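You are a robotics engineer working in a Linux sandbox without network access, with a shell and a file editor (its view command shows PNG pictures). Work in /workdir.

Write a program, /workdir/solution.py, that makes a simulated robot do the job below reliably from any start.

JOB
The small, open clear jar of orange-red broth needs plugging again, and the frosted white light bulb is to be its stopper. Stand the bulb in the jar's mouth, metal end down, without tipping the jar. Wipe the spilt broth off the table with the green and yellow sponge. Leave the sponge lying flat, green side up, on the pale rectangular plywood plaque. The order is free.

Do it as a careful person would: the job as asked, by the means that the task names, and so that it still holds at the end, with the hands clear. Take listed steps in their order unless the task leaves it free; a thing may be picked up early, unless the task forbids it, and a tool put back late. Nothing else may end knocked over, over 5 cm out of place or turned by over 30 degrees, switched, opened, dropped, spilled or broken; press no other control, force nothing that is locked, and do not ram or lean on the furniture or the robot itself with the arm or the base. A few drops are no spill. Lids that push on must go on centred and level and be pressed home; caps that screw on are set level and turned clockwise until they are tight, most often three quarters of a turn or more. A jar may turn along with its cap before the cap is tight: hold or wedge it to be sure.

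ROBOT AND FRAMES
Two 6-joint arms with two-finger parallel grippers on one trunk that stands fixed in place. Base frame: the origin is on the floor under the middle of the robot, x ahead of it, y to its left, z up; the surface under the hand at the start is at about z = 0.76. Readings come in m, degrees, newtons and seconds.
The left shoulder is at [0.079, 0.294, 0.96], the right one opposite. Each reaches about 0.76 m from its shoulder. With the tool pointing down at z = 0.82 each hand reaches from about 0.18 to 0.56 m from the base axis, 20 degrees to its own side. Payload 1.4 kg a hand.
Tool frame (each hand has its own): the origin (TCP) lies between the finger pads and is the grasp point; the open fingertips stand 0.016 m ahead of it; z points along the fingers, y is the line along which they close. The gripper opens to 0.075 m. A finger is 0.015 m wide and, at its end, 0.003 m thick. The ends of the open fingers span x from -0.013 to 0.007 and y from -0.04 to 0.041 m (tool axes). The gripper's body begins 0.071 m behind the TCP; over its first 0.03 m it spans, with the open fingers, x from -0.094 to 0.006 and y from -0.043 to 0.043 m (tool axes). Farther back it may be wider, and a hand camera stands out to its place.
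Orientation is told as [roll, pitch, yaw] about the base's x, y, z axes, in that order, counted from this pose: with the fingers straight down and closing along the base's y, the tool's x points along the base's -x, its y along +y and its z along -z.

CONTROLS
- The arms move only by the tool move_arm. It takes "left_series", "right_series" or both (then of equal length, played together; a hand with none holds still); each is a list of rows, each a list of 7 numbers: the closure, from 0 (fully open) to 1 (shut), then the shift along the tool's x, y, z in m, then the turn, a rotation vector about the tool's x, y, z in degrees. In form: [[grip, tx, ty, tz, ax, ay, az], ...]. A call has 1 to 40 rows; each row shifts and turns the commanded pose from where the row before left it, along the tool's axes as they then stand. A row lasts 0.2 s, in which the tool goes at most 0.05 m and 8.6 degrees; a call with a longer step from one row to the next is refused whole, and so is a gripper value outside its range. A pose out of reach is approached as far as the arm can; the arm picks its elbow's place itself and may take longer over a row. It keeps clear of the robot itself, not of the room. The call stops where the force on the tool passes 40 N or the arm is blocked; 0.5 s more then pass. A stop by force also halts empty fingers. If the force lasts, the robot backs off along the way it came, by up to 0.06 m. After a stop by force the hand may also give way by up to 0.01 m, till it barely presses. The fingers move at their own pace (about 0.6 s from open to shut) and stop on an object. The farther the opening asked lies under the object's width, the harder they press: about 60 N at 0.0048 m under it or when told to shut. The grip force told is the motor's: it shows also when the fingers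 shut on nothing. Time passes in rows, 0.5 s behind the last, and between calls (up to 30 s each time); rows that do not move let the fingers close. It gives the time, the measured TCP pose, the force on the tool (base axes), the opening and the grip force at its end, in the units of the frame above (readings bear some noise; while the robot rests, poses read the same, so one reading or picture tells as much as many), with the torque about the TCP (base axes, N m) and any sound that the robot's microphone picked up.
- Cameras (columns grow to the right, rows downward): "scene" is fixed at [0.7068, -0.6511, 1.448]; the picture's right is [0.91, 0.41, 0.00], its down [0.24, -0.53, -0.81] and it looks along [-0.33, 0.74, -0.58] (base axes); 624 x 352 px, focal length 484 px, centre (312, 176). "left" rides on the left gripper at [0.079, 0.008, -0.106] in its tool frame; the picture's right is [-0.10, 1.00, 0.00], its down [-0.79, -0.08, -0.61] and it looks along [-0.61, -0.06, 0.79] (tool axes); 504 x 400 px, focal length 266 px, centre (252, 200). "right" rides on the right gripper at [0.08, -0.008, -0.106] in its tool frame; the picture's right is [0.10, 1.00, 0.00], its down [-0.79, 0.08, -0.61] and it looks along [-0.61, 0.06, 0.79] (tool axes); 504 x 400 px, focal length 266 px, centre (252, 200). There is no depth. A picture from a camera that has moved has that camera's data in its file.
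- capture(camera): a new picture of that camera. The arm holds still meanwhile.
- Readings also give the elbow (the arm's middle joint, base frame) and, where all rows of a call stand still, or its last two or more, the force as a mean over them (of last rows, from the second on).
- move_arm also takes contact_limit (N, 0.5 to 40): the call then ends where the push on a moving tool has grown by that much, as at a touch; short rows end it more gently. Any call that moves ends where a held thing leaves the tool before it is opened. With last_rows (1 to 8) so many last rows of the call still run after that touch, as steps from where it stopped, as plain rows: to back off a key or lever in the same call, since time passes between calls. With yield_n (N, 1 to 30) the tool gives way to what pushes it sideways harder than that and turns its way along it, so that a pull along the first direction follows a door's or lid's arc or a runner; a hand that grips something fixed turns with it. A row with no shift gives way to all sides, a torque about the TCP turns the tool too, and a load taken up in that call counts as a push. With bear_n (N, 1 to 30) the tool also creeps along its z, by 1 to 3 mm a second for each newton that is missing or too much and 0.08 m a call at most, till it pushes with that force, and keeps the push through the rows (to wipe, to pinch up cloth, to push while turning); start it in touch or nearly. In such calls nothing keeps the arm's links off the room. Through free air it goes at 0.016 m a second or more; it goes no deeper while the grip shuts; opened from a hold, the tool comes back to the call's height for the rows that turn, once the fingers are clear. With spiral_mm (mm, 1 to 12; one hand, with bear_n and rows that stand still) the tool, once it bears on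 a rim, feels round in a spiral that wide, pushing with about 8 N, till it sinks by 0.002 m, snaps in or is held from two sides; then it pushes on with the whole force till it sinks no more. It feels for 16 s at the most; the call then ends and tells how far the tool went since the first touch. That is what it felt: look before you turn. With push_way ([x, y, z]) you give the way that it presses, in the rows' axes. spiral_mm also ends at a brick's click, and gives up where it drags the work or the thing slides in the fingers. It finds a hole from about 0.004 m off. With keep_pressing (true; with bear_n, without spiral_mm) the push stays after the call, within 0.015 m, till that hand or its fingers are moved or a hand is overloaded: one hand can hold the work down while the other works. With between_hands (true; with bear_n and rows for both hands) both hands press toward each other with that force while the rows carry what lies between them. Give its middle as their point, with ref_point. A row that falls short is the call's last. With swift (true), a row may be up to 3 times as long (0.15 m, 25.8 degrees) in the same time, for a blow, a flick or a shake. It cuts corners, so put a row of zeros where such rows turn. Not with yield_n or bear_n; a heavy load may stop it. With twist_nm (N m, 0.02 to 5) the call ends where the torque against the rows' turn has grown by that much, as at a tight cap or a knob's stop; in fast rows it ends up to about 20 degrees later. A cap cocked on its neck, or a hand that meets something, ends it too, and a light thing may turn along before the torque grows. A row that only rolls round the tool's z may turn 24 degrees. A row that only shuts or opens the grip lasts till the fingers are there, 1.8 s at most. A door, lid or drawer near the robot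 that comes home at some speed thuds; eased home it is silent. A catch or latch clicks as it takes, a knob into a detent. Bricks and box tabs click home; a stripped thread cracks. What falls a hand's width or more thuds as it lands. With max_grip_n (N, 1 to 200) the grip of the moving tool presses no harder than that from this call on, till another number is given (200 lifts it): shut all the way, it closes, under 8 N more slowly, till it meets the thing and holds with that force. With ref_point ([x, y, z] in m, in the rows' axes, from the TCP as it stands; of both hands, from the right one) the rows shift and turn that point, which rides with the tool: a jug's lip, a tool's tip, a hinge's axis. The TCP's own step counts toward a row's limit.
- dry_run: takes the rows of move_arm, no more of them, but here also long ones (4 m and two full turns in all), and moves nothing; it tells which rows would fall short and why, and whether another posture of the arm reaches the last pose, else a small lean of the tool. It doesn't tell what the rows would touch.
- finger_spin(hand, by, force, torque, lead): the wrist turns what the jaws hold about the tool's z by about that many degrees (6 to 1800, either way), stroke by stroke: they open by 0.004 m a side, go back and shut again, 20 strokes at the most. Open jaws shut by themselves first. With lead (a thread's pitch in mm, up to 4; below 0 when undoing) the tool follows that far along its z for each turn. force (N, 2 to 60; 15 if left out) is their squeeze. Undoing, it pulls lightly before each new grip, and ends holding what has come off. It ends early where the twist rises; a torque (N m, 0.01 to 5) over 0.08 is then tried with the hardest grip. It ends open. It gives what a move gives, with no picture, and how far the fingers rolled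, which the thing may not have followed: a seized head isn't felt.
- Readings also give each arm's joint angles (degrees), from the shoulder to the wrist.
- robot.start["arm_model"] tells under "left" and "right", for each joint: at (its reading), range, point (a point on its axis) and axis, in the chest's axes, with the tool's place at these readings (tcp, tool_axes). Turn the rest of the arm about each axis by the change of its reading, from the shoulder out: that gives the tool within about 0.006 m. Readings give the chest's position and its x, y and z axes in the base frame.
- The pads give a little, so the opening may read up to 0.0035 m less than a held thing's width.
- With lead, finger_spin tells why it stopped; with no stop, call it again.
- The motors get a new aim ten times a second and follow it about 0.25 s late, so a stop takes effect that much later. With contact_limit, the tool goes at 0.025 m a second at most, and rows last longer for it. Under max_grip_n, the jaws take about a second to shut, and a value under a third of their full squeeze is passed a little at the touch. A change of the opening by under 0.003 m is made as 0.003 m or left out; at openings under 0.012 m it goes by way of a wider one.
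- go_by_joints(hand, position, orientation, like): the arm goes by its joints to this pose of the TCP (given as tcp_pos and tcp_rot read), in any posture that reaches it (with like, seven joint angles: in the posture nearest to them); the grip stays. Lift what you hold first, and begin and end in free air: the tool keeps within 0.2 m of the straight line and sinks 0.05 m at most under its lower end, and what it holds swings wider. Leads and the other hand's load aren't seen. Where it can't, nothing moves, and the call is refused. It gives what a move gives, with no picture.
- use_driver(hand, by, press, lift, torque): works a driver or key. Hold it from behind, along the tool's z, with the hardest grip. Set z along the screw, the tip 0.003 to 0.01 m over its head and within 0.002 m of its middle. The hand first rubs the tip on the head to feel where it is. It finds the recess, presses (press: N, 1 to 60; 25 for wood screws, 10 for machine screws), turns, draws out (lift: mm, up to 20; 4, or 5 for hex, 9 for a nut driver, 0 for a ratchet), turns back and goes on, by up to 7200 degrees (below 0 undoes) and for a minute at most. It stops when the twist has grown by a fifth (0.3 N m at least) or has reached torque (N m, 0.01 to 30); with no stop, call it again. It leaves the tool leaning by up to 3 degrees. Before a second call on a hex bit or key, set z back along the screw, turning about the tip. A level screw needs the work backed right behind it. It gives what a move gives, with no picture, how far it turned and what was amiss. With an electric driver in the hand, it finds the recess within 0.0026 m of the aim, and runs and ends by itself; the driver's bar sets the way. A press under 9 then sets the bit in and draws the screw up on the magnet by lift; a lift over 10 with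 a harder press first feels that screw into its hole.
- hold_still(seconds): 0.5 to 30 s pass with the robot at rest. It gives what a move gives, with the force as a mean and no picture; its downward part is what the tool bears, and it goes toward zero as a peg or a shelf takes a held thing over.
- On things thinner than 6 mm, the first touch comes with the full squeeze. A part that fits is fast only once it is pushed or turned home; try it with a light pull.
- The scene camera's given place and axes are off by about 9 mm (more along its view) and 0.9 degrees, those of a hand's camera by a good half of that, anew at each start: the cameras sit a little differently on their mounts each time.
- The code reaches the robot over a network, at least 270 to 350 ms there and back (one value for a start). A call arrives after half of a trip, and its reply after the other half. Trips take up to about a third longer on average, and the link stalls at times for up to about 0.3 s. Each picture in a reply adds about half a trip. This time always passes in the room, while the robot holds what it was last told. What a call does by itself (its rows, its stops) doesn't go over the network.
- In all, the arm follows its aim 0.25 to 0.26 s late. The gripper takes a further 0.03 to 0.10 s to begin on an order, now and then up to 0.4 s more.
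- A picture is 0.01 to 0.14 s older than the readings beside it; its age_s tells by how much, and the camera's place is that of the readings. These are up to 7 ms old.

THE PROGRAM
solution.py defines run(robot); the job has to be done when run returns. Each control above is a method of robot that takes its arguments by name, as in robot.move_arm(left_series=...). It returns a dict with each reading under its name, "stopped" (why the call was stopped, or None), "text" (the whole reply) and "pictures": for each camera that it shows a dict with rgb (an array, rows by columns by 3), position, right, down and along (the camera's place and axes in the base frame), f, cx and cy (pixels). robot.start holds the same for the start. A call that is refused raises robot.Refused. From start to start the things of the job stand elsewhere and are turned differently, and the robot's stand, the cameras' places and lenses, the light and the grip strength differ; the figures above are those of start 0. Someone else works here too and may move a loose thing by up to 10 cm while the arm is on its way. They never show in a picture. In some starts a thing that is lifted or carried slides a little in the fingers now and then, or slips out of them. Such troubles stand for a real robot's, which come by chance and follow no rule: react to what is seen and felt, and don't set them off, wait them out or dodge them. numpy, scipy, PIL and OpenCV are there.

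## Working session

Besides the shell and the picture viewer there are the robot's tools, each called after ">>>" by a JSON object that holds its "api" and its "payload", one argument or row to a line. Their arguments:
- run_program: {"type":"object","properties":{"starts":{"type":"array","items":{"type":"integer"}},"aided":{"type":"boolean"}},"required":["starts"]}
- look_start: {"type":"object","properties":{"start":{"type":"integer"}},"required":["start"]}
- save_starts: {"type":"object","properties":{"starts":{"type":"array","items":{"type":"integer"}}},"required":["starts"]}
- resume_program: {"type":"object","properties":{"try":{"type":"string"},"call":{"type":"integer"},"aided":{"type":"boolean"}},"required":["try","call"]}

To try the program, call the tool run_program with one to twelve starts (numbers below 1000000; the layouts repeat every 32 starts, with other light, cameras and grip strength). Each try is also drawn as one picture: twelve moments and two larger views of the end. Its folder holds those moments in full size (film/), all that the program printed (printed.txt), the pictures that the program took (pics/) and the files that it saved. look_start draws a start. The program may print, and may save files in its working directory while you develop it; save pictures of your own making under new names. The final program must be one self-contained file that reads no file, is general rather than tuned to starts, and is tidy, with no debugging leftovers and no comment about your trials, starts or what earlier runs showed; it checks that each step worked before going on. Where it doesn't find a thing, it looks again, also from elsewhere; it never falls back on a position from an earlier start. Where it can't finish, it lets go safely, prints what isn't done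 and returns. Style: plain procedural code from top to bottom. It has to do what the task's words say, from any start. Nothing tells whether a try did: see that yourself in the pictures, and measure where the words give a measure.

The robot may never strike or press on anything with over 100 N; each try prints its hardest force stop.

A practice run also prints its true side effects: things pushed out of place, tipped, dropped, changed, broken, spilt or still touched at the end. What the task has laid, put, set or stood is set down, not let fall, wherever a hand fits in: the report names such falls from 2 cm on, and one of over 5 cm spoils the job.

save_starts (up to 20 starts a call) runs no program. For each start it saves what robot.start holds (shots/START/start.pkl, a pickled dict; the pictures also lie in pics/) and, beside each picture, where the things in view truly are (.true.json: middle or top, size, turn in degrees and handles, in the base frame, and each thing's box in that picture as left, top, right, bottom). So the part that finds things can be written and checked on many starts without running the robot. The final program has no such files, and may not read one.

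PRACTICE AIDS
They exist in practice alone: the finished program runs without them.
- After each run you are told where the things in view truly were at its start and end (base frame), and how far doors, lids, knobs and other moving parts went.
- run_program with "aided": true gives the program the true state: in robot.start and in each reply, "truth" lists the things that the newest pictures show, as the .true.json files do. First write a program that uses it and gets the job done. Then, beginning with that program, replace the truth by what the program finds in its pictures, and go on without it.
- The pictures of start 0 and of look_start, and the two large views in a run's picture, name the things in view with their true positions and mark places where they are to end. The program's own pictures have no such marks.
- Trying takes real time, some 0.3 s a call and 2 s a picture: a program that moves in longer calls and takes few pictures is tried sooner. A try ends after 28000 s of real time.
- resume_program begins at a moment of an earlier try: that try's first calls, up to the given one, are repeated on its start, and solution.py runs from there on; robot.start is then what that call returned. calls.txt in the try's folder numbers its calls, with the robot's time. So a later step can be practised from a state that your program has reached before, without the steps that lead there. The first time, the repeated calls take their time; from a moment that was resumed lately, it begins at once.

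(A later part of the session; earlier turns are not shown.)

```bash
cd /workdir && cat dev/parts/2_see.py
```

```text
# ---------------------------------------------------------------- pictures

def given_camera(picture):
    axes = np.stack([picture["right"], picture["down"], picture["along"]], 1)
    return assemble(Rotation.from_matrix(axes).as_matrix(), picture["position"])


def ramp(values, low, high):
    return np.clip((values - low) / (high - low), 0, 1)


def colour_maps(rgb):
    """Soft masks of the things' colours, and smooth maps in which edges are measured."""
    smooth = cv2.GaussianBlur(rgb.astype(np.float32), (0, 0), 0.7) + 1
    r, g, b = cv2.split(smooth)
    redness = cv2.GaussianBlur(r - 1.7 * g + 0.7 * b, (0, 0), 0.8)
    wood = (g < 0.7 * r) & (b < g) & (r > 40)
    wood_redness = np.median(redness[wood]) if wood.sum() > 500 else 30.0
    neutral = ramp(g / r, 0.70, 0.82) * ramp(g / r, 1.30, 1.18)
    bright = neutral * ramp(b / g, 0.50, 0.66) * ramp(g, 60, 110)
    over_glare = cv2.morphologyEx(g, cv2.MORPH_TOPHAT, np.ones((45, 45), np.uint8))
    return {"green": ramp((g - np.maximum(r, b)) / (g + 10), 0.03, 0.14),
            "pale": neutral * ramp(b / g, 0.54, 0.64) * ramp(b / g, 0.93, 0.84) * ramp(g, 70, 110),
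            "white": neutral * ramp(b / g, 0.76, 0.86) * ramp(g, 45, 80),
            "bright": bright, "narrow": bright * ramp(over_glare, 35, 65),
            "red": ramp(redness / wood_redness, 1.4, 2.0),
            "redness": redness / wood_redness,
            "table": ((g < 0.95 * r) & (r > 35)).astype(np.float32),
            "dark": -100 * np.log(np.maximum(r, g) + 20),
            "grey": ramp((b + 8) / (r + 8), 0.55, 0.72),
            "light": g, "blue": b, "greenness": g - r, "colour": smooth}


def make_shot(world, camera, picture):
    shot = {"camera": camera, "given": given_camera(picture), "maps": colour_maps(picture["rgb"]),
            "f": picture["f"], "centre": np.array([picture["cx"], picture["cy"]]) - 0.5}
    if camera in HANDS:
        tool = shot["given"] @ np.linalg.inv(world["mounts"][camera])
        shot["joints"] = joints_for(world["arms"][camera], tool)[0]
    return shot


def take_shot(world, camera):
    return make_shot(world, camera, world["robot"].capture(camera=camera)["pictures"][camera])


def true_mount(world, hand, errors):
    return world["mounts"][hand] @ nudge(errors[ERRORS[hand, "mount"]])


def true_camera(world, shot, errors):
    name = shot["camera"]
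    if name == "scene":
        return shot["given"] @ nudge(errors[ERRORS["scene"]])
    return true_tool(world["arms"][name], shot["joints"], errors, name) @ true_mount(
        world, name, errors)


def project(shot, camera, points):
    """Pixels of points, and the pixels per metre there."""
    local = (points - camera[:3, 3]) @ camera[:3, :3]
    scale = shot["f"] / np.maximum(local[..., 2:], 0.01)
    return local[..., :2] * scale + shot["centre"], scale


def sample(image, pixels):
    """The image's values at pixels; NaN outside it."""
    flat = pixels.reshape(-1, 2).astype(np.float32)
    padded = np.vstack([flat, np.zeros((-len(flat) % 1000, 2), np.float32)]).reshape(-1, 1000, 2)
    values = cv2.remap(image, padded, None, cv2.INTER_LINEAR, borderValue=[np.nan] * 3)
    return values.reshape(-1, *image.shape[2:])[:len(flat)].reshape(pixels.shape[:-1] + image.shape[2:])


# ---------------------------------------------------------------- outlines
# An outline is a row of short strokes (n, 2, 3) that run anticlockwise round
# the thing as the camera sees it.

def strokes_along(corners, counts, margin):
    """Strokes on the lines between corners, which keep a margin (m) from them."""
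    strokes = []
    for a, b, count in zip(corners[:-1], corners[1:], counts):
        way, length = unit(b - a), np.linalg.norm(b - a)
        gap = min(margin, length / 4)
        middles = a + np.linspace(gap, length - gap, count)[:, None] * way
        strokes.append(np.stack([middles - 0.0005 * way, middles + 0.0005 * way], 1))
    return np.concatenate(strokes)


def rectangle(size, counts, margin):
    corners = np.array([[1, -1, 0], [1, 1, 0], [-1, 1, 0], [-1, -1, 0], [1, -1, 0]])
    return strokes_along(corners * size / 2, counts * 2, margin)


def arc(radius, first, last, count):
    return radius * heading(np.linspace(first, last, count)[:, None] + [-1.0, 1.0])


SHAPES = {"sponge": rectangle(SPONGE_SIZE, (7, 10), 0.011),
          "plaque": rectangle(PLAQUE_SIZE, (7, 10), 0.005),
          "stick": rectangle(STICK_SIZE, (3, 9), 0.008),
          "jar": arc(RING_RADIUS, 0, 348, 30),
          "bulb": arc(GLOBE_RADIUS, -80, 80, 28)}
FINGER = strokes_along(FINGER_OUTLINE, (6, 10, 3, 5, 10), 0.003)
FINGERS = np.concatenate([FINGER, FINGER[:, ::-1] * [1, -1, 1]])

# For each thing: the mask of its colour, and the map that falls at its edge.
LOOKS = {"sponge": ("green", "greenness"), "plaque": ("pale", "light"),
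         "stick": ("narrow", "light"), "jar": ("bright", "light"), "bulb": ("white", "blue"),
         "whole bulb": ("grey", "colour"), "fingers": ("dark", "dark")}


def neck_outline(frames, eye):
    """The two sides of a bulb's neck, and the line where its metal end begins."""
    toward, up = (eye - frames[..., :3, 3])[..., None, :], frames[..., None, :3, 2]
    side = unit(np.cross(toward, up))
    front = np.cross(up, side)
    height, radius = NECK.T[..., None]
    flare = np.gradient(NECK[:, 1], NECK[:, 0])[:, None]
    cosine = ((radius + flare * (np.sum(toward * up, -1, keepdims=True) - height))
              / np.sum(toward * front, -1, keepdims=True)).clip(-1, 1)
    parts = []
    for sign in (1, -1):
        outward = cosine * front + sign * np.sqrt(1 - cosine**2) * side
        parts.append((height * up + radius * outward, -sign * (up + flare * outward)))
    cosine, sine, _ = heading(np.linspace(-45, 45, 6)).T[..., None]
    parts.append((METAL_BEGINS * up + radius[0] * (cosine * front + sine * side),
                  sine * front - cosine * side))
    strokes = [np.stack([middles - 0.0005 * ways, middles + 0.0005 * ways], -2) for middles, ways in parts]
    return np.concatenate(strokes, -3) + frames[..., None, None, :3, 3]


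def outline(name, frames, eye):
    """The outlines (..., n, 2, 3) of a thing at these frames, seen from the eye."""
    if name == "whole bulb":
        return np.concatenate([outline("bulb", frames, eye), neck_outline(frames, eye)], -3)
    shape = SHAPES[name]
    if name == "bulb":
        toward = eye - frames[..., :3, 3]
        distance = np.linalg.norm(toward, axis=-1, keepdims=True)
        side = unit(np.cross(toward, frames[..., :3, 2]))
        axes = np.stack([np.cross(side, toward / distance), side, toward / distance], -1)
        sine = np.minimum(GLOBE_RADIUS / distance, 0.9)
        frames = assemble(axes * np.sqrt(1 - sine**2)[..., None],
                          frames[..., :3, 3] + toward * sine**2)
    strokes = carry(frames, shape.reshape(-1, 3)).reshape(frames.shape[:-2] + shape.shape)
    if name == "sponge":
        up = frames[..., None, :3, 2]
        outward = np.cross(strokes[..., 1, :] - strokes[..., 0, :], up)
        side_shows = np.sum(outward * (eye - strokes[..., 0, :]), -1, keepdims=True) > 0
        strokes = strokes - (side_shows * up * SPONGE_GREEN)[..., None, :]
    return strokes


def draw(shot, camera, strokes):
    """The strokes' middles and outward normals in the picture, and its scale there."""
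    pixels, scale = project(shot, camera, strokes)
    way = unit(pixels[..., 1, :] - pixels[..., 0, :])
    return pixels.mean(-2), way[..., ::-1] * [-1, 1], scale[..., 0, :]


def agreement(shot, camera, name, strokes, slack):
    """For each stroke, how clearly the thing's colour lies inside it only."""
    middles, normals, scale = draw(shot, camera, strokes)
    mask = shot["maps"][LOOKS[name][0]]
    step = normals * np.maximum(slack * scale, 1.8)
    if name == "jar":
        step = normals * (max(slack, 0.004) * scale + 1.2)
        inside = np.fmax.reduce([sample(mask, middles + k * step) for k in (-0.35, 0, 0.35)])
        outside = (sample(mask, middles + step) + sample(mask, middles - step)) / 2
    elif name == "whole bulb":
        colour = shot["maps"]["colour"]
        change = np.linalg.norm(sample(colour, middles - step) - sample(colour, middles + step), axis=-1)
        inside, outside = sample(mask, middles - step) * ramp(change, 10, 60), 0
    else:
        inside, outside = sample(mask, middles - step), sample(mask, middles + step)
    if name == "stick":
        inside = inside * sample(shot["maps"]["table"], middles + 1.5 * step)
    return np.nan_to_num(inside - outside).clip(-0.3, 1)


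def rate_poses(shot, camera, name, poses, slack):
    """How well a thing at each of these poses fits the picture, from 0 to 1."""
    strokes = outline(name, frame_of(poses), camera[:3, 3])
    score = agreement(shot, camera, name, strokes, slack).mean(-1)
    if name == "jar":
        broth = poses[:, :3] - UP * (RING_HEIGHT - BROTH_HEIGHT)
        red = sample(shot["maps"]["red"], project(shot, camera, broth)[0])
        score = score * (0.6 + 0.4 * np.nan_to_num(red, nan=0.7))
    return score


def resting_poses(world, name, step):
    """The poses, but for their yaw, in which a thing can rest."""
    things = world["things"]
    height = {"sponge": SPONGE_SIZE[2], "plaque": PLAQUE_SIZE[2], "stick": STICK_SIZE[2],
              "jar": RING_HEIGHT, "bulb": GLOBE_IN_CUP}[name]
    poses = grid(*[np.arange(*limits, step) for limits in WORK_AREA], [TABLE + height], *[[0]] * 3)
    if name == "sponge" and "plaque" in things:
        poses[near(poses, things["plaque"], 0.045), 2] += PLAQUE_SIZE[2]
    if name == "bulb" and world["bulb lifted"]:
        lying = poses.copy()
        lying[:, [2, 4]], poses[:, 2] = (TABLE + GLOBE_RADIUS, LYING), TABLE + GLOBE_ON_TABLE
        poses = np.vstack([poses, lying])
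        for holder, height in (("cup", GLOBE_IN_CUP), ("jar", GLOBE_IN_JAR)):
            inside = near(poses, things[holder], 0.008) & ~lies(poses)
            poses[inside, 2] = TABLE + height
            poses = poses[inside | ~near(poses, things[holder], 0.04)]
    return poses


def familiarity(world, name, poses):
    """What speaks for poses near the one where the thing was seen last."""
    last = world["things"].get(name, np.full(6, np.inf))
    return 0.3 * (np.linalg.norm(poses[..., :3] - last[:3], axis=-1) < 0.02)


def has_colour(shot, camera, name, poses):
    """Whether the picture has a thing's colour at these poses."""
    probes = poses[:, None, :3] + (SHAPES[name][::6, 0] if name == "jar" else np.zeros((1, 3)))
    colour = sample(shot["maps"][LOOKS[name][0]], project(shot, camera, probes)[0])
    return np.nan_to_num(colour).mean(1) > 0.35


def search(world, shot, camera, name, scene):
    """Where in the work area a resting thing fits the picture best, and how well.

    A bulb that has left its cup may rest at several heights, so a new place
    for it has to be white in the scene picture as well.
    """
    is_round = name in ("jar", "bulb")
    step = 0.003 if is_round else 0.007
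    poses = resting_poses(world, name, step)
    poses = poses[has_colour(shot, camera, name, poses)]
    if name == "bulb" and world["bulb lifted"] and len(poses):
        white = has_colour(scene, true_camera(world, scene, world["errors"]), name, poses)
        poses = poses[white | (familiarity(world, name, poses) > 0)]
    if not len(poses):
        return np.zeros(6), 0.0
    if is_round:
        poses = np.vstack([poses, turned(poses[lies(poses)], np.arange(45, 360, 45))])
    else:
        poses = turned(poses, np.arange(0, 180, 6 if name == "stick" else 12))
    scores = np.concatenate([rate_poses(shot, camera, name, part, step)
                             for part in np.array_split(poses, 1 + len(poses) // 4000)])
    rough = poses[np.argsort(scores + familiarity(world, name, poses))[-4:]]
    shifts = np.linspace(-step, step, 7)
    around = grid(shifts, shifts, [0], [0] if is_round else np.arange(-8, 9, 2), [0], [0])
    poses = (rough[:, None] + around).reshape(-1, 6)
    scores = rate_poses(shot, camera, name, poses, 0.003)
    best = np.argmax(scores + np.repeat(familiarity(world, name, rough), len(around)))
    return poses[best], scores[best]


def yaw_of_lying_bulb(world, shots, last):
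    """The yaw at which the bulb's neck fits the pictures; if none shows it, the last one."""
    poses = turned(world["things"]["bulb"], np.arange(0, 360, 3))
    scores = 0.3 * lies(last) * near(poses, last) * ramp(
        np.abs(wrap(poses[:, 3] - last[3])), 40, 10)
    for shot in shots:
        camera = true_camera(world, shot, world["errors"])
        necks = neck_outline(frame_of(poses), camera[:3, 3])
        scores = scores + agreement(shot, camera, "whole bulb", necks, 0.003).mean(-1)
    return wrap(poses[scores.argmax(), 3])


def home_in(rate, spread):
    """The unknowns that rate best, sought by ever finer random tries round zero."""
    chance, best = np.random.default_rng(0), np.zeros((1, len(spread)))
    for size, slack in ((1.0, 0.012), (0.5, 0.008), (0.25, 0.005), (0.12, 0.003)):
        tries = best[:, None] + size * np.array(spread) * chance.normal(
            size=(len(best), 2400 // len(best), len(spread)))
        tries = np.vstack([best, *tries])
        best = tries[np.argsort(rate(tries, slack) - 0.01 * np.sum((tries / spread)**2, 1))[-12:]]
    return best[-1]


def find_edges(shot, name, middles, normals, scale, reach):
    """How far (px) the picture's edge lies outside each stroke; NaN where none is near."""
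    width = max(1.0, 0.002 * float(np.median(scale))) if name == "jar" else 0.8
    taps = np.arange(-round(10 * width), round(10 * width) + 1) / (4 * width)
    kernel = np.exp(-taps**2 / 2) * (1 - taps**2 if name == "jar" else -taps)
    kernel -= kernel.mean()
    offsets = np.arange(-4 * reach - len(taps) // 2, 4 * reach + len(taps) // 2 + 1) / 4
    profiles = sample(shot["maps"][LOOKS[name][1]],
                      middles[:, None] + offsets[:, None] * normals[:, None])
    windows = np.lib.stride_tricks.sliding_window_view(profiles, len(taps), axis=1)
    strength = np.nan_to_num(windows @ kernel) * 2 / np.abs(kernel).sum()
    if strength.ndim == 3:
        strength = np.linalg.norm(strength, axis=2)
    best = strength.argmax(1)
    found = (strength.max(1) > 10) & (best > 0) & (best < 8 * reach)
    return np.where(found, best / 4 - reach, np.nan)


def fit_outlines(drawings, guess, spread, reaches, first=None):
    """Adjust unknowns, known to within a covariance, till their outlines lie on the edges.

    drawings(unknowns) lists (shot, name, drawn outline).  Returns the unknowns,
    their new covariance and for each outline the share of it that was met.
    """
    def middles_of(unknowns):
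        return np.concatenate([drawn[0] for _, _, drawn in drawings(unknowns)])

    prior = np.linalg.inv(spread)
    unknowns = np.array(guess if first is None else first, float)
    steps = np.diag(np.sqrt(np.diag(spread)) * 1e-3)
    for reach in reaches:
        now = drawings(unknowns)
        middles, normals = (np.concatenate([drawn[k] for _, _, drawn in now]) for k in (0, 1))
        parts = [find_edges(shot, name, *drawn, reach) for shot, name, drawn in now]
        gaps = np.concatenate(parts)
        if reach != 3:
            slopes = np.stack([np.sum((middles_of(unknowns + step) - middles) * normals, 1)
                               / step.sum() for step in steps], 1)
        change = np.zeros(len(unknowns))
        for _ in range(6):
            left = gaps - slopes @ change
            weights = np.nan_to_num(1 / (1 + (left / max(0.6, reach / 3))**2)**2)
            information = prior + slopes.T @ (weights[:, None] * slopes)
            change = np.linalg.solve(information, prior @ (guess - unknowns)
                                     + slopes.T @ (weights * np.nan_to_num(gaps)))
        unknowns = unknowns + change
    met = np.abs(np.nan_to_num(gaps - slopes @ change, nan=9.0)) < 1.0
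    shares = [part.mean() for part in np.split(met, np.cumsum([len(p) for p in parts])[:-1])]
    return unknowns, np.linalg.inv(information), shares


# ---------------------------------------------------------------- calibration

def calibrate_mount(world, shot):
    """Find how a hand's camera sits on its mount, from the open fingers in its picture."""
    hand = shot["camera"]
    mount, part = world["mounts"][hand], ERRORS[hand, "mount"]
    shifts = grid(*[np.arange(-0.016, 0.0161, 0.002)] * 3)
    middles, normals, _ = draw(shot, mount, FINGERS - (shifts @ mount[:3, :3].T)[:, None, None])
    dark = shot["maps"]["dark"]
    contrast = sample(dark, middles - 3 * normals) - sample(dark, middles + 3 * normals)
    first = np.append(shifts[np.nan_to_num(contrast).clip(-10, 40).mean(1).argmax()], [0, 0, 0])
    error, spread, (share,) = fit_outlines(
        lambda error: [(shot, "fingers", draw(shot, mount @ nudge(error), FINGERS))],
        np.zeros(6), world["spread"][part, part], (4, 2, 2), first)
    if share > 0.5:
        world["errors"][part], world["spread"][part, part] = error, spread
        world["mounted"].add(hand)


def align(world, shot, poses):
    """The play in a hand's joints that lays things at these poses on its picture."""
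    hand, errors = shot["camera"], world["errors"]
    tool = true_tool(world["arms"][hand], shot["joints"], errors, hand)
    camera = true_camera(world, shot, errors)
    outlines = {name: outline(name, frame_of(pose), camera[:3, 3]) for name, pose in poses.items()}

    def rate(plays, slack):
        back = tool @ np.linalg.inv(tool @ assemble(
            Rotation.from_rotvec(plays[:, 3:]).as_matrix(), plays[:, :3]))
        return sum(agreement(shot, camera, name, carry(back, strokes.reshape(-1, 3)).reshape(
            -1, *strokes.shape), slack).mean(-1).clip(0)**2 for name, strokes in outlines.items())

    return home_in(rate, [0.008] * 3 + [0.015 if hand in world["aligned"] else 0.06] * 3)


def refine(world, sightings, poses, placed, first_errors):
    """Fit the things' poses and the calibration together to the pictures that show them.

    Only the things that were placed anew may shift far.  Returns the poses, the
    errors, their covariance, and for each sighting the share that was met.
    """
    shots = {shot["camera"]: shot for shot, _, _ in sightings}
    names = sorted({name for _, name, _ in sightings})
    count = len(world["errors"])

    def poses_in(unknowns):
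        shifts = unknowns[count:].reshape(-1, 4)
        return {name: poses[name] + np.append(shift, [0, 0]) for name, shift in zip(names, shifts)}

    def drawings(unknowns):
        cameras = {name: true_camera(world, shot, unknowns) for name, shot in shots.items()}
        frames = dict(zip(names, frame_of(list(poses_in(unknowns).values()))))
        return [(shot, name, draw(shot, cameras[shot["camera"]], outline(
            name, frames[name], cameras[shot["camera"]][:3, 3])[shown]))
                for shot, name, shown in sightings]

    loose = np.ravel([[0.03, 0.03, 0.0005, 6.0] if name in placed else [0.002, 0.002, 0.0005, 1.0]
                      for name in names])
    unknowns, spread, shares = fit_outlines(
        drawings, np.pad(world["errors"], (0, len(loose))),
        block_diag(world["spread"], np.diag(np.square(loose))),
        (8, 6, 4, 3, 2, 2), np.pad(first_errors, (0, len(loose))))
    return poses_in(unknowns), unknowns[:count], spread[:count, :count], shares


def recalibrate(world, scene, errors, spread):
    """Take on a new calibration; what is known of the table keeps its place in the scene picture."""
    old, new = (true_camera(world, scene, each) for each in (world["errors"], errors))
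    for places in (*world["things"].values(), world["spill"], world["wet area"]):
        if places is not None:
            rays = (places[..., :3] - old[:3, 3]) @ old[:3, :3] @ new[:3, :3].T
            places[..., :3] = new[:3, 3] + rays * (places[..., 2:3] - new[2, 3]) / rays[..., 2:]
    world["errors"], world["spread"] = errors, spread


def loosen(world, hand):
    """Forget the play in a hand's joints, which differs from pose to pose."""
    play = ERRORS[hand, "play"]
    world["errors"][play], world["spread"][play, :], world["spread"][:, play] = 0, 0, 0
    world["spread"][play, play] = np.diag(PLAY**2)


def spot_things(world, shots, names):
    """First guesses: the things' poses, the errors, and (shot, name, which strokes show).

    A thing that shows well is placed anew, and their names are returned too; one
    that is largely hidden is only looked for where it was.  From afar, the bulb
    outside its cup is not told from the empty cup or the arms, so it is left to
    a hand's camera.
    """
    poses = {name: world["things"][name] for name in names if name in world["things"]}
    errors, merits, placed, whole = world["errors"].copy(), {}, set(), {}
    for shot in shots:
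        if shot["camera"] in HANDS and poses:
            errors[ERRORS[shot["camera"], "play"]] = align(world, shot, poses)
        camera = true_camera(world, shot, errors)
        for name in names:
            if name == "bulb" and world["bulb lifted"] and shot["camera"] == "scene":
                continue
            pose, score = search(world, shot, camera, name, shots[0])
            if score > SHOWS_WHOLLY:
                whole[shot["camera"], name] = pose
            merit = min(score, SHOWS_WHOLLY) + familiarity(world, name, pose)
            if merit >= merits.get(name, SHOWS_WELL):
                merits[name] = merit
                poses[name] = pose if score >= SHOWS_WELL else world["things"][name]
                placed = placed | {name} if score >= SHOWS_WELL else placed - {name}
    sightings = []
    for shot in shots:
        camera = true_camera(world, shot, errors)
        for name, pose in poses.items():
            own = whole.get((shot["camera"], name), pose)
            strokes = outline(name, frame_of(own if near(own, pose) else pose), camera[:3, 3])
            shown = agreement(shot, camera, name, strokes, 0.004) > 0.3
            if shown.mean() > SHOWS_PARTLY:
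                sightings.append((shot, name, shown))
    return poses, errors, sightings, placed


def read_shots(world, shots):
    """Measure the things in these pictures, the scene's and a hand's, and note which show."""
    for shot in shots[1:]:
        loosen(world, shot["camera"])
    held = [thing["name"] for thing in world["held"].values() if thing]
    bulb = world["things"].get("bulb", np.zeros(6))
    poses, errors, sightings, placed = spot_things(
        world, shots, [name for name in SHAPES if name not in held])
    while sightings:
        fitted, new_errors, spread, shares = refine(world, sightings, poses, placed, errors)
        if min(shares) >= 0.5:
            recalibrate(world, shots[0], new_errors, spread)
            world["things"].update(fitted)
            break
        del sightings[int(np.argmin(shares))]
    for shot in shots:
        shot["shows"] = {name for source, name, _ in sightings if source is shot}
    if "bulb" in world["things"] and not world["bulb lifted"]:
        world["things"]["cup"] = world["things"]["bulb"].copy()
    elif "bulb" in world["things"] and lies(world["things"]["bulb"]):
        world["things"]["bulb"][3] = yaw_of_lying_bulb(world, shots, bulb)
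    if len(shots) > 1 and len(shots[0]["shows"] & shots[1]["shows"]) > 1:
        world["aligned"].add(shots[1]["camera"])


def fit_held_bulb(world, shot):
    """How the bulb lies in the hand that took this picture, and the share of it that was met."""
    hand = shot["camera"]
    camera = POINTING_DOWN @ true_mount(world, hand, world["errors"])
    offset = world["held"][hand]["offset"]

    def offsets(slides):
        turns = Rotation.from_rotvec(slides[..., 3:]).as_matrix()
        return assemble(turns @ offset[:3, :3], offset[:3, 3] + slides[..., :3])

    def strokes(slides):
        return outline("whole bulb", offsets(slides), camera[:3, 3])

    spread = np.array([0.006, 0.001, 0.006, 0.08, 0.15, 0.05])
    found = home_in(lambda slides, slack: agreement(
        shot, camera, "whole bulb", strokes(slides), slack / 2).mean(-1), spread)
    fits = [fit_outlines(lambda slide: [(shot, "whole bulb", draw(shot, camera, strokes(slide)))],
                         np.zeros(6), np.diag(spread**2), (5, 4, 3, 2, 2), first)
            for first in (np.zeros(6), found)]
    slide, _, (share,) = max(fits, key=lambda fit: fit[2][0])
    return offsets(slide), share


# ---------------------------------------------------------------- the spill

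def hidden_by_jar(world, eye, points):
    """Whether the broth in the jar stands between the eye and points of the table."""
    if "jar" not in world["things"]:
        return np.zeros(len(points), bool)
    shares = np.linspace(0, BROTH_HEIGHT + 0.015, 8) / (eye[2] - TABLE)
    sights = points[:, None] + shares[:, None] * (eye - points)[:, None]
    distances = np.linalg.norm((sights - world["things"]["jar"][:3])[..., :2], axis=-1)
    return distances.min(1) < JAR_RADIUS + 0.008


def redness_of_table(world, shot, points):
    """How red points of the table are beside its wood; NaN where they don't show."""
    camera = true_camera(world, shot, world["errors"])
    pixels = project(shot, camera, points)[0]
    shows = (sample(shot["maps"]["table"], pixels) > 0.5) & ~hidden_by_jar(
        world, camera[:3, 3], points)
    return np.where(shows, sample(shot["maps"]["redness"], pixels), np.nan)


def find_spill(world, shots):
    """Points of the largest puddle that these pictures show, or None."""
    axes = [np.arange(*limits, 0.002) for limits in WORK_AREA]
    points = grid(*axes, [TABLE])
    maps = np.array([redness_of_table(world, shot, points) for shot in shots])
    redness = np.nansum(maps, 0) / np.isfinite(maps).sum(0).clip(1)
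    wet = (redness > 1.5).reshape(len(axes[0]), -1).astype(np.uint8)
    wet = cv2.morphologyEx(wet, cv2.MORPH_OPEN, np.ones((3, 3), np.uint8))
    wet = cv2.morphologyEx(wet, cv2.MORPH_CLOSE, np.ones((5, 5), np.uint8))
    count, labels, stats, _ = cv2.connectedComponentsWithStats(wet)
    if count < 2 or stats[1:, cv2.CC_STAT_AREA].max() < 150:
        return None
    return points[labels.ravel() == 1 + stats[1:, cv2.CC_STAT_AREA].argmax()]
```

```bash
cd /workdir && cat dev/wrap.py dev/inj_bulb.py dev/mk.py dev/sum.sh dev/lg.sh dev/t25.py dev/res.py
```

```text
import pickle, copy, time, traceback
np.set_printoptions(precision=3, suppress=True, linewidth=200)
_LOG = open('log.txt', 'w'); _REC = {'calls': [], 'looks': []}; _T = {}; _N = [0]; _W = [None]
def _P(*a): print(f'[{_N[0]}]', *a, file=_LOG, flush=True)
def _truth(L):
    for t in L:
        if 'centre' not in t: continue
        y = t.get('yaw', 0)
        if 'corners' in t:
            c = np.array(t['corners'])[:, :2]; d = c[0]-c[3]+c[1]-c[2]; d2 = c[0]-c[1]+c[3]-c[2]
            if np.linalg.norm(d2) > np.linalg.norm(d): d = d2
            y = np.degrees(np.arctan2(d[1], d[0]))
        n = {'frosted bulb': 'bulb', 'bead jar': 'jar', 'plywood plaque': 'plaque', 'wide craft stick': 'stick', 'white mixing cup': 'cup', 'sponge': 'sponge'}.get(t['name'])
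        if not n: continue
        v = np.array([*t['centre'], y, t.get('tilt', 0)]); w = _W[0]
        hs = [h for h in HANDS if w and w['held'][h] and w['held'][h]['name'] == n]
        if hs:
            F = hand_frame(w, hs[0]) @ w['held'][hs[0]]['offset']; p = pose_of(F)
            c = F[:3, 3] - F[:3, 2] * (0.016 if n == 'sponge' else 0.023)
            _P('   held', n, 'true-est', ((v[:3]-c)*1e3).round(0), 'tilt true', v[4], 'est', p[4:].round(0), 'dyaw %.0f' % wrap(v[3]-p[3], 180) if n == 'sponge' else '', ('corners z', [k[2] for k in t['corners']]) if n == 'sponge' else '')
        elif n in _T and np.linalg.norm(v[:3]-_T[n][:3]) > 0.004: _P('   TRUTH MOVED', n, _T[n], '->', v)
        _T[n] = v
class _R:
    def __init__(s, r): s.r = r; s.start = r.start; s.Refused = r.Refused; s.caps = 0
    def capture(s, **k):
        r = s.r.capture(**k); _N[0] += 1; _truth(r.get('truth', []))
        for p in r['pictures'].values(): p['n'] = s.caps
        s.caps += 1
        _REC['calls'].append(('capture', k, {'pictures': {c: {a: b for a, b in p.items() if a != 'rgb'} for c, p in r['pictures'].items()}, 'truth': r.get('truth')})); return r
    def move_arm(s, **k):
        r = s.r.move_arm(**k); _N[0] += 1; h = 'left' if 'left_series' in k else 'right'
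        _REC['calls'].append(('move_arm', k, {a: b for a, b in r.items() if a != 'pictures'}))
        w = dict(_W[0], reply=r); snd = [l for l in r['text'].splitlines() if 'sound' in l.lower() or 'heard' in l.lower()]
        print(f'[{_N[0]}]  mv', h[0], len(k[h+'_series']), hand_pose(w, h), 'F', np.round(r[h+'_ft_force']).astype(int), 'w', r[h+'_gripper_width'], r[h+'_finger_force'], 't', r['time'], *[a for a in k if 'series' not in a], r['stopped'] or '', *snd, file=_LOG, flush=True)
        return r
def _trace(name):
    f = globals()[name]
    def g(*a, **k):
        _P('>', name, *[x for x in a[1:] if isinstance(x, (str, list))])
        try: return f(*a, **k)
        except (Setback, Unfinished) as e:
            if not getattr(e, 'told', 0): _P('!!', name, type(e).__name__, e); e.told = 1
            raise
    globals()[name] = g
for _n in 'look_around pick_sponge locate_spill wipe_table lay_sponge pick_bulb seat_bulb recover plug_jar let_go put_down turn_bulb clear_hand'.split():
    if _n in globals(): _trace(_n)
_new_world, _make_shot, _read_shots, _run, _spill_left = new_world, make_shot, read_shots, run, spill_left
def new_world(r): _W[0] = _new_world(r); return _W[0]
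def make_shot(w, c, p): s = _make_shot(w, c, p); s['n'] = p.get('n', -1); return s
def _state(w): return copy.deepcopy({k: v for k, v in w.items() if k not in ('robot', 'reply')}) | {'reply': {a: b for a, b in w['reply'].items() if a != 'pictures'}}
def read_shots(w, shots):
    _REC['looks'].append((_N[0], _state(w), [(s['camera'], s['n']) for s in shots], copy.deepcopy(_T))); t0 = time.time()
    old = copy.deepcopy(w['things']); _read_shots(w, shots); r = seen_in(shots); th = w['things']
    for n in r:
        if n in old and n != 'stick' and _N[0] > 4 and np.linalg.norm((th[n]-old[n])[:3]) > 0.012: _P('   EST MOVED', n, old[n][:4], '->', th[n][:4])
    _P('look', *[s['camera'][0] + ':' + ','.join(sorted(n[:2] for n in s['shows'])) for s in shots], '|', *[(f"{n[:2]}({(th[n][0]-_T[n][0])*1e3:.0f},{(th[n][1]-_T[n][1])*1e3:.0f})" if n in _T else f"{n[:2]}{th[n][:4]}") for n in sorted(r)], '%.1fs' % (time.time()-t0))
_fit_held_bulb = fit_held_bulb
def fit_held_bulb(w, s):
    o, share = _fit_held_bulb(w, s); _P('   bulbfit %.2f' % share, (o[:3, 3]*1e3).round(1), pose_of(hand_frame(w, s['camera']) @ o)[4:].round(0), 'true tilt', _T['bulb'][4] if 'bulb' in _T else None); return o, share
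def spill_left(*a):
    sp = _spill_left(*a); _P('spill left', None if sp is None else (len(sp), sp.mean(0), np.ptp(sp, axis=0))); return sp
def run(robot):
    _truth(robot.start.get('truth', [])); _REC['start'] = {a: b for a, b in robot.start.items() if a != 'pictures'}
    try: _run(_R(robot))
    except Exception: _P(traceback.format_exc()); raise
    finally: _REC['end'] = _state(_W[0]); pickle.dump(_REC, open('rec.pkl', 'wb'))
_seat = seat_bulb; _dropped = []
def seat_bulb(w, hand):
    if not _dropped:
        _dropped.append(1)
        rng = np.random.default_rng(int(abs(w['things']['jar'][0]) * 1e6))
        p = hand_pose(w, hand); jar = w['things']['jar']; cup = w['things']['cup']
        for _ in range(200):
            q = cup[:2] + (jar[:2] - cup[:2]) * rng.uniform(0.3, 0.8) + rng.normal(size=2) * 0.03
            if np.linalg.norm(q - jar[:2]) > 0.045 and np.linalg.norm(q - cup[:2]) > 0.045: break
        travel(w, hand, np.array([*q, 0.95, *p[3:]])); _P('DROP at', q)
        w['reply'] = w['robot'].move_arm(**{hand + '_series': [[0.1, 0, 0, 0, 0, 0, 0]] * 4 + [[1, 0, 0, 0, 0, 0, 0]] * 8})
    _seat(w, hand)
def _run(robot):
    world = new_world(robot)
    for hand in HANDS:
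        calibrate_mount(world, make_shot(world, hand, robot.start["pictures"][hand]))
    read_shots(world, [make_shot(world, "scene", robot.start["pictures"]["scene"])])
    world['busy'] = 'left'
    _P('RESULT', achieve(world, plug_jar, bulb_is_in_jar), achieve(world, clear_hand, hand_is_clear))
import sys,glob
# usage: mk.py [extra files...]  -> solution.py
src=''.join(open(f).read() for f in sorted(glob.glob('/workdir/dev/parts/*.py')))
for f in sys.argv[1:]: src+='\n\n'+open(f).read()
open('/workdir/solution.py','w').write(src); compile(src,'s','exec'); print(len(src.splitlines()),'lines')
#!/bin/bash
for d in "$@"; do echo "== $d $(grep -c '  mv ' $d/log.txt) moves"; awk '/> (wipe_table|lay_sponge|seat_bulb|pick_bulb|pick_sponge|let_go|plug_jar)/{st=$3} /!!/||/Traceback/||/EST MOVED/||/heard/{print} /spill left \(/{n++; if(n>1)print} /TRUTH MOVED/{ if(!(st=="let_go" && ($4=="sponge"||$4=="bulb"))) print}' $d/log.txt | tr -s ' ' | cut -c1-130; done
#!/bin/bash
# compact log: drop moves and held lines
grep -v -e '  mv ' -e ' held ' "$1/log.txt" | cut -c1-${2:-150}
from common import *
from lib import *
import collections,time
rng=np.random.default_rng(0); C=collections.Counter()
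for s in range(32):
    st,T,B=load(s); w=S.new_world(Fake(st))
    if 'jar' not in T: continue
    T['sponge']=T['plaque']
    for n,z in dict(sponge=.804,plaque=.772,jar=.8427,bulb=.84).items(): w['things'][n]=np.array([*T[n][:2],z,T[n][3],0,0])
    cup=w['things']['cup']=w['things']['bulb']; jar=w['things']['jar']
    for k in range(3):
        while 1:
            q=cup[:2]+(jar[:2]-cup[:2])*rng.uniform(0,1)+rng.normal(size=2)*.05; yaw=rng.uniform(-180,180); e=q-.06*S.heading(yaw)[:2]
            if min(np.linalg.norm(q-x[:2]) for x in(cup,jar))>.064 and min(np.linalg.norm(e-x[:2]) for x in(cup,jar))>.048 and np.linalg.norm(q-T['plaque'][:2])>.08: break
        w['things']['bulb']=np.array([*q,.79,yaw,-77,0]); t0=time.time()
        r={h:S.plan_bulb_grip(w,h) for h in S.HANDS}; h=max(r,key=lambda h:r[h][1]); g,m=r[h]
        off=np.linalg.inv(S.frame_of(g))@S.frame_of(w['things']['bulb'])
        C['none' if m<-.5 else ('seat' if S.can_be_seated(off) else 'turn'),'far' if q[0]>.56 else 'near']+=1
        w['things']['bulb']=np.array([*q,.836,0,0,0]); m=max(S.plan_bulb_grip(w,h)[1] for h in S.HANDS); C['standing',m>-.5]+=1
print(sorted(C.items()),time.time()-t0)
"""res.py RUN CALL body.py : builds solution.py that resumes from the world at the look of that call"""
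import sys,pickle,base64,subprocess,zlib
R=pickle.load(open(f'/workdir/runs/{sys.argv[1]}/rec.pkl','rb')); n=int(sys.argv[2])
w=[l for l in R['looks'] if l[0]<=n][-1][1]
blob=base64.b64encode(zlib.compress(pickle.dumps(w)))
open('/tmp/res_extra.py','w').write(f'''
import base64, zlib
def _run(robot):
    w = pickle.loads(zlib.decompress(base64.b64decode({blob!r}))); w = dict(_new_world(_Fake()), **w) if 0 else w; [w.setdefault(k, v) for k, v in (('lead', dict.fromkeys(HANDS, np.zeros(6))), ('barred', dict(left=[], right=[])), ('set down', set()))]; w['robot'] = robot; _W[0] = w; _N[0] = {n}
    w['reply'] = robot.start if 'left_tcp_pos' in robot.start else w['reply']
    body(w)
def snap(w, h='left'):
    r = w['robot'].capture(camera=h); t = [x for x in r.get('truth', []) if x['name'] == 'sponge' and 'corners' in x]
    if t: _P('SNAP', t[0]['centre'], [k[2] for k in t[0]['corners']], 'hand', hand_pose(w, h))
'''+open(sys.argv[3]).read())
subprocess.run(['python','/workdir/dev/mk.py','/workdir/dev/wrap.py','/tmp/res_extra.py'])
```

```bash
cd /workdir/dev && python mk.py wrap.py inj_bulb.py
```

```text
1650 lines
```

>>> {"api": "run_program", "payload": {
  "starts": [0,1,2,3,4,5],
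  "aided": true
}}

```text
start 0: the program ran to its end; ended at 147 s after 78 calls; force stops 0; side effects: sponge was laid on the spill, not wiped over it; picture: runs/026_start0/film.png
truly, at the start (base frame, m): frosted bulb middle [0.53, -0.14, 0.817], turned -90.0 degrees; bead jar top [0.673, 0.026, 0.764], turned 81.0 degrees; sponge middle [0.488, 0.24, 0.776]; plywood plaque top [0.369, -0.055, 0.772], turned 50.0 degrees; plywood plaque middle [0.369, -0.055, 0.766], turned 138.0 degrees; bead jar middle [0.673, 0.026, 0.809], turned 81.0 degrees; tweezers arm middle [0.651, -0.385, 0.764], turned to -0.0 degrees (shut 0.0, open 4.0); tweezers middle [0.661, -0.377, 0.764], turned -90.0 degrees; white mixing cup middle [0.53, -0.14, 0.79], turned -90.0 degrees; wide craft stick middle [0.714, 0.113, 0.761], turned -23.0 degrees
truly, at the end (base frame, m): frosted bulb middle [0.673, 0.026, 0.856], turned -80.0 degrees; bead jar top [0.673, 0.026, 0.764], turned 81.0 degrees; sponge middle [0.488, 0.24, 0.776]; plywood plaque top [0.369, -0.055, 0.772], turned 50.0 degrees
truly, parts that move: tweezers arm turns from 0 (shut) to 4 (open) degrees: -0 at the start, -0 to -0 on the way, -0 at the end; glue gun trigger turns from 0 (shut) to 20 (open) degrees: -0 at the start, -0 to -0 on the way, -0 at the end
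Trying again: the bulb does not show in the hand.

start 1: the program ran to its end; ended at 142 s after 74 calls; force stops 0; side effects: sponge was laid on the spill, not wiped over it; picture: runs/026_start1/film.png
truly, at the start (base frame, m): frosted bulb middle [0.53, -0.14, 0.817], turned -90.0 degrees; bead jar top [0.508, 0.045, 0.764], turned 108.0 degrees; sponge middle [0.425, 0.16, 0.776]; plywood plaque top [0.378, -0.059, 0.772], turned -9.0 degrees; bead jar middle [0.508, 0.045, 0.809], turned 108.0 degrees; plywood plaque middle [0.378, -0.059, 0.766], turned 79.0 degrees; white mixing cup middle [0.53, -0.14, 0.79], turned -90.0 degrees; tweezers arm middle [0.651, -0.384, 0.764], turned to -0.0 degrees (shut 0.0, open 4.0); tweezers middle [0.661, -0.377, 0.764], turned -90.0 degrees
truly, at the end (base frame, m): frosted bulb middle [0.508, 0.045, 0.856], turned -134.0 degrees; bead jar top [0.508, 0.045, 0.764], turned 109.0 degrees; sponge middle [0.425, 0.16, 0.776]; plywood plaque top [0.378, -0.059, 0.772], turned -9.0 degrees; sanding block middle [0.605, 0.61, 0.775], turned -90.0 degrees
truly, parts that move: tweezers arm turns from 0 (shut) to 4 (open) degrees: -0 at the start, -0 to -0 on the way, -0 at the end; glue gun trigger turns from 0 (shut) to 20 (open) degrees: -0 at the start, -0 to -0 on the way, -0 at the end
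Trying again: the bulb does not show in the hand.

start 2: the program ran to its end; ended at 138 s after 74 calls; force stops 0; side effects: sponge was laid on the spill, not wiped over it; picture: runs/026_start2/film.png
truly, at the start (base frame, m): frosted bulb middle [0.48, -0.19, 0.817], turned -90.0 degrees; bead jar top [0.633, -0.023, 0.764], turned 176.0 degrees; sponge middle [0.354, 0.171, 0.776]; plywood plaque top [0.412, 0.027, 0.772], turned -128.0 degrees; plywood plaque middle [0.412, 0.027, 0.766], turned -40.0 degrees; tweezers arm middle [0.601, -0.435, 0.764], turned to -0.0 degrees (shut 0.0, open 4.0); tweezers middle [0.611, -0.427, 0.764], turned -90.0 degrees; hard rubber glue board middle [0.64, -0.61, 0.761], turned -88.0 degrees; bead jar middle [0.633, -0.023, 0.809], turned 176.0 degrees; wide craft stick middle [0.664, 0.063, 0.761], turned -23.0 degrees; white mixing cup middle [0.48, -0.19, 0.79], turned -90.0 degrees; plywood disc middle [0.6, -0.8, 0.763], turned -50.0 degrees; plastic grass tuft middle [0.726, -0.467, 0.769], turned -102.0 degrees
truly, at the end (base frame, m): frosted bulb middle [0.633, -0.023, 0.856], turned -91.0 degrees; bead jar top [0.633, -0.023, 0.764], turned 177.0 degrees; sponge middle [0.354, 0.171, 0.776]; plywood plaque top [0.412, 0.027, 0.772], turned -128.0 degrees; sanding block middle [0.555, 0.56, 0.775], turned -90.0 degrees; white mixing cup middle [0.48, -0.19, 0.79], turned -90.0 degrees; tweezers arm middle [0.601, -0.435, 0.764], turned to -0.0 degrees (shut 0.0, open 4.0); tweezers middle [0.611, -0.427, 0.764], turned -90.0 degrees
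truly, parts that move: tweezers arm turns from 0 (shut) to 4 (open) degrees: -0 at the start, -0 to -0 on the way, -0 at the end; glue gun trigger turns from 0 (shut) to 20 (open) degrees: -0 at the start, -0 to -0 on the way, -0 at the end
Trying again: the bulb does not show in the hand.

start 3: the program ran to its end; ended at 94 s after 45 calls; force stops 0; side effects: sponge was laid on the spill, not wiped over it; picture: runs/026_start3/film.png
truly, at the start (base frame, m): frosted bulb middle [0.48, -0.09, 0.817], turned -90.0 degrees; bead jar top [0.474, 0.007, 0.764], turned 82.0 degrees; sponge middle [0.374, 0.167, 0.776]; plywood plaque top [0.322, -0.029, 0.772], turned -6.0 degrees; plywood plaque middle [0.322, -0.029, 0.766], turned 82.0 degrees; bead jar middle [0.474, 0.007, 0.809], turned 82.0 degrees; tweezers arm middle [0.601, -0.335, 0.764], turned to -0.0 degrees (shut 0.0, open 4.0); tweezers middle [0.611, -0.327, 0.764], turned -90.0 degrees; white mixing cup middle [0.48, -0.09, 0.79], turned -90.0 degrees; hard rubber glue board middle [0.64, -0.51, 0.761], turned -88.0 degrees
truly, at the end (base frame, m): frosted bulb middle [0.416, 0.011, 0.785], turned -5.0 degrees; bead jar top [0.475, 0.007, 0.764], turned 82.0 degrees; sponge middle [0.374, 0.167, 0.776]; plywood plaque top [0.321, -0.029, 0.772], turned -5.0 degrees; tweezers arm middle [0.601, -0.335, 0.764], turned to -0.0 degrees (shut 0.0, open 4.0); tweezers middle [0.611, -0.327, 0.764], turned -90.0 degrees; sanding block middle [0.555, 0.66, 0.775], turned -90.0 degrees
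truly, parts that move: tweezers arm turns from 0 (shut) to 4 (open) degrees: -0 at the start, -0 to -0 on the way, -0 at the end; glue gun trigger turns from 0 (shut) to 20 (open) degrees: -0 at the start, -0 to -0 on the way, -0 at the end
Trying again: the bulb does not show in the hand.
Giving up: there is no way to get at the bulb.

start 4: the program ran to its end; ended at 203 s after 97 calls; force stops 0; side effects: sponge was laid on the spill, not wiped over it; picture: runs/026_start4/film.png
truly, at the start (base frame, m): frosted bulb middle [0.53, -0.14, 0.817], turned -90.0 degrees; bead jar top [0.618, -0.032, 0.764], turned 85.0 degrees; sponge middle [0.372, 0.101, 0.776]; plywood plaque top [0.366, -0.082, 0.772], turned 95.0 degrees; plywood plaque middle [0.366, -0.082, 0.766], turned -177.0 degrees; bead jar middle [0.618, -0.032, 0.809], turned 85.0 degrees; wide craft stick middle [0.714, 0.113, 0.761], turned -23.0 degrees; tweezers arm middle [0.651, -0.385, 0.764], turned to -0.0 degrees (shut 0.0, open 4.0); tweezers middle [0.661, -0.377, 0.764], turned -90.0 degrees; white mixing cup middle [0.53, -0.14, 0.79], turned -90.0 degrees; hard rubber glue board middle [0.69, -0.56, 0.761], turned -88.0 degrees; plywood disc middle [0.65, -0.75, 0.763], turned -50.0 degrees
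truly, at the end (base frame, m): frosted bulb middle [0.619, -0.032, 0.856], turned 103.0 degrees; bead jar top [0.619, -0.032, 0.764], turned 85.0 degrees; sponge middle [0.372, 0.101, 0.776]; plywood plaque top [0.366, -0.082, 0.772], turned 95.0 degrees; plywood plaque middle [0.366, -0.082, 0.766], turned -177.0 degrees; sanding block middle [0.605, 0.61, 0.775], turned -90.0 degrees
truly, parts that move: tweezers arm turns from 0 (shut) to 4 (open) degrees: -0 at the start, -0 to -0 on the way, -0 at the end; glue gun trigger turns from 0 (shut) to 20 (open) degrees: -0 at the start, -0 to -0 on the way, -0 at the end
Trying again: the bulb does not show in the hand.

start 5: the program ran to its end; ended at 132 s after 72 calls; force stops 0; side effects: sponge was laid on the spill, not wiped over it; picture: runs/026_start5/film.png
truly, at the start (base frame, m): frosted bulb middle [0.43, -0.14, 0.817], turned -90.0 degrees; bead jar top [0.55, -0.088, 0.764], turned -119.0 degrees; sponge middle [0.4, 0.27, 0.776]; plywood plaque top [0.312, -0.074, 0.772], turned -178.0 degrees; plywood plaque middle [0.312, -0.074, 0.766], turned -90.0 degrees; wide craft stick middle [0.614, 0.113, 0.761], turned -23.0 degrees; bead jar middle [0.55, -0.088, 0.809], turned -119.0 degrees; white mixing cup middle [0.43, -0.14, 0.79], turned -90.0 degrees; tweezers arm middle [0.551, -0.385, 0.764], turned to -0.0 degrees (shut 0.0, open 4.0); tweezers middle [0.561, -0.377, 0.764], turned -90.0 degrees; hard rubber glue board middle [0.59, -0.56, 0.761], turned -88.0 degrees
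truly, at the end (base frame, m): frosted bulb middle [0.55, -0.088, 0.856], turned -81.0 degrees; bead jar top [0.55, -0.088, 0.764], turned -118.0 degrees; sponge middle [0.4, 0.27, 0.776]; plywood plaque top [0.312, -0.074, 0.772], turned -178.0 degrees; sanding block middle [0.505, 0.61, 0.775], turned -90.0 degrees; tweezers arm middle [0.551, -0.385, 0.764], turned to -0.0 degrees (shut 0.0, open 4.0); tweezers middle [0.561, -0.377, 0.764], turned -90.0 degrees; white mixing cup middle [0.43, -0.14, 0.79], turned -90.0 degrees; hard rubber glue board middle [0.59, -0.56, 0.761], turned -88.0 degrees; turntable plate middle [0.63, 0.55, 0.803], turned to -0.0 degrees (shut 0.0, open 360.0); plywood plaque middle [0.312, -0.074, 0.766], turned -90.0 degrees
truly, parts that move: tweezers arm turns from 0 (shut) to 4 (open) degrees: -0 at the start, -0 to -0 on the way, -0 at the end; turntable plate turns from 0 (shut) to 360 (open) degrees: -0 at the start, -0 to -0 on the way, -0 at the end; glue gun trigger turns from 0 (shut) to 20 (open) degrees: -0 at the start, -0 to -0 on the way, -0 at the end; glue stick in the gun slides from 0 (shut) to 45 (open) mm: -0 at the start, -0 to -0 on the way, -0 at the end; glue gun switch slides from 0 (shut) to 6 (open) mm: -0 at the start, -0 to -0 on the way, -0 at the end
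Trying again: the bulb does not show in the hand.
```

```bash
cd /workdir && dev/lg.sh runs/026_start4 170 | tail -75; dev/lg.sh runs/026_start3 170 | tail -25
```

```text
[0] look s:bu,ja,pl,sp,st | bu(5,14) ja(4,14) pl(6,11) sp(5,12) st(4,16) 1.5s
[0] > plug_jar
[0] > look_around right ['jar', 'bulb']
[4] look s:bu,ja,pl,sp,st r:bu,ja,pl,sp,st | bu(1,4) ja(-0,4) pl(2,2) sp(0,2) st(-1,4) 3.3s
[7] look s:bu,ja,sp,st r:bu,ja,pl,sp,st | bu(1,3) ja(0,3) pl(2,2) sp(1,0) st(-2,3) 5.1s
[7] > pick_bulb right
[10] look s:bu,ja,pl,sp,st r:bu,ja,st | bu(1,4) ja(-0,3) pl(2,1) sp(0,0) st(-2,4) 1.5s
[13] look s:bu,ja,pl,st r:bu,ja,st | bu(1,4) ja(-0,4) pl(2,0) st(-2,4) 1.6s
[16] look s:bu,ja,pl,st r:bu,st | bu(1,4) ja(-0,3) pl(2,0) st(-2,4) 2.6s
[24] DROP at [ 0.559 -0.028]
[25] > seat_bulb right
[26]    TRUTH MOVED cup [  0.53  -0.14   0.79 -90.     0.  ] -> [  0.538  -0.142   0.79  -90.      0.   ]
[26]    bulbfit 0.08 [ 0.6 -0.1 -3.9] [-1. -0.] true tilt 77.0
[26] !! seat_bulb Setback the bulb does not show in the hand
[26] > recover
[27] > plug_jar
[27] > look_around right ['jar', 'bulb']
[30] look s:bu,ja,pl,sp,st r:bu,ja,pl,sp,st | bu(15,19) ja(-1,4) pl(2,0) sp(-1,-0) st(-3,4) 1.7s
[30] > pick_bulb right
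[33] look s:bu,ja,pl,st r:bu,pl,st | bu(17,20) ja(-1,3) pl(2,1) st(-2,3) 1.4s
[36] look s:ja,sp,st r:bu,pl,st | bu(16,20) ja(-1,3) pl(1,1) sp(-0,0) st(-2,4) 1.7s
[43] > turn_bulb right
[43] > put_down right
[49] > let_go right
[54]    TRUTH MOVED bulb [  0.462  -0.155   0.785 140.     77.   ] -> [   0.429   -0.221    0.785 -148.      77.   ]
[55] look s:ja,sp,st r:bu,ja,pl,sp,st | bu(-9,20) ja(-1,3) pl(2,0) sp(-0,-1) st(-3,4) 2.2s
[55] > plug_jar
[55] > look_around right ['jar', 'bulb']
[58] look s:bu,ja,pl,sp,st r:bu,ja,pl,sp,st | bu(-9,20) ja(-1,3) pl(2,0) sp(-1,-0) st(-3,4) 1.8s
[58] > pick_bulb right
[61] look s:bu,ja,st r:bu | bu(-9,21) ja(-1,3) st(-3,4) 1.5s
[64] look s:bu,ja,sp,st r:bu | bu(-9,20) ja(-1,4) sp(-0,-0) st(-3,4) 1.2s
[71] > seat_bulb right
[72]    bulbfit 0.80 [-0.3 -0.  -5.5] [-78.  16.] true tilt 77.0
[76] look s:ja,pl,st r:ja,st | ja(-1,4) pl(2,-0) st(-3,4) 1.0s
[76]    bulbfit 0.80 [-0.5 -0.  -5.8] [ 1. -0.] true tilt 1.0
[80] look s:ja,pl,sp,st r: | ja(-1,3) pl(2,-0) sp(-0,-1) st(-3,4) 0.9s
[80]    bulbfit 0.92 [-0.3 -0.  -5.9] [-1.  0.] true tilt 1.0
[84] look s:ja,pl,sp,st r:ja,st | ja(-0,3) pl(3,-0) sp(-0,-1) st(-0,4) 1.2s
[84]    bulbfit 0.92 [-0.4  0.  -5.7] [-0. -0.] true tilt 1.0
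[90] look s:ja,pl,st | ja(0,3) pl(2,-0) st(-3,4) 0.6s
[90] > let_go right
[95]    TRUTH MOVED bulb [  0.617  -0.033   0.86  102.      0.   ] -> [  0.619  -0.032   0.856 103.      0.   ]
[96] look s:bu,ja,pl,sp,st r:bu,st | bu(-0,4) ja(-0,3) pl(3,-0) sp(-0,-0) st(-2,5) 1.2s
[96] > clear_hand
[97] RESULT True True
[0] > look_around right ['jar', 'bulb']
[4] look s:bu,ja,pl,sp,st r:bu,ja,pl,sp,st | bu(-3,3) ja(-3,2) pl(-2,5) sp(-1,2) st[  0.66    0.162   0.762 156.153] 2.4s
[7] look s:bu,ja,pl,sp,st r:bu,ja,pl,sp,st | bu(-5,1) ja(-5,0) pl(-4,2) sp(-4,0) st[  0.657   0.161   0.762 156.102] 3.3s
[7] > pick_bulb right
[10] look s:bu,ja,pl,sp,st r:bu,ja,sp,st | bu(-7,-1) ja(-7,-2) pl(-6,-0) sp(-5,-3) st[  0.655   0.159   0.762 156.439] 1.5s
[13] look s:bu,ja,pl,sp,st r:bu,ja,sp,st | bu(-7,-1) ja(-7,-2) pl(-6,-1) sp(-6,-3) st(-9,-4) 1.6s
[16] look s:bu,ja,sp,st r:bu,ja,st | bu(-7,-1) ja(-7,-2) sp(-7,-3) st(-9,-5) 1.8s
[24] DROP at [ 0.431 -0.052]
[25] > seat_bulb right
[26]    TRUTH MOVED cup [  0.48  -0.09   0.79 -90.     0.  ] -> [  0.495  -0.111   0.79  -76.      0.   ]
[26]    bulbfit 0.22 [-10.3   0.8 -14.4] [-1.  6.] true tilt 77.0
[26] !! seat_bulb Setback the bulb does not show in the hand
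[26] > recover
[28] > plug_jar
[28] > look_around right ['jar', 'bulb']
[31] look s:bu,ja,pl,sp,st r:bu,ja,pl,sp,st | bu(-10,20) ja(-7,-3) pl(-6,-1) sp(-6,-3) st(-10,-4) 1.6s
[31] > look_around left []
[35] look s:bu,ja,pl,sp,st l:bu,ja,pl,sp,st | bu(-10,20) ja(-7,-3) pl(-6,-1) sp(-6,-3) st(-9,-5) 1.6s
[38] look s:bu,ja,pl,sp,st l:bu,ja,pl,st | bu(-10,20) ja(-7,-3) pl(-6,-1) sp(-6,-3) st(-8,-5) 1.5s
[38] > pick_bulb left
[41] look s:bu,ja,pl,sp,st l:bu,ja,pl | bu(-10,21) ja(-7,-2) pl(-6,-1) sp(-6,-3) st(-9,-5) 1.8s
[44] look s:bu,ja,pl,sp,st l:bu,pl | bu(-11,22) ja(-6,-3) pl(-6,-1) sp(-6,-3) st(-8,-5) 1.9s
[44] !! pick_bulb Unfinished there is no way to get at the bulb
[44] > clear_hand
[45] RESULT False True
```

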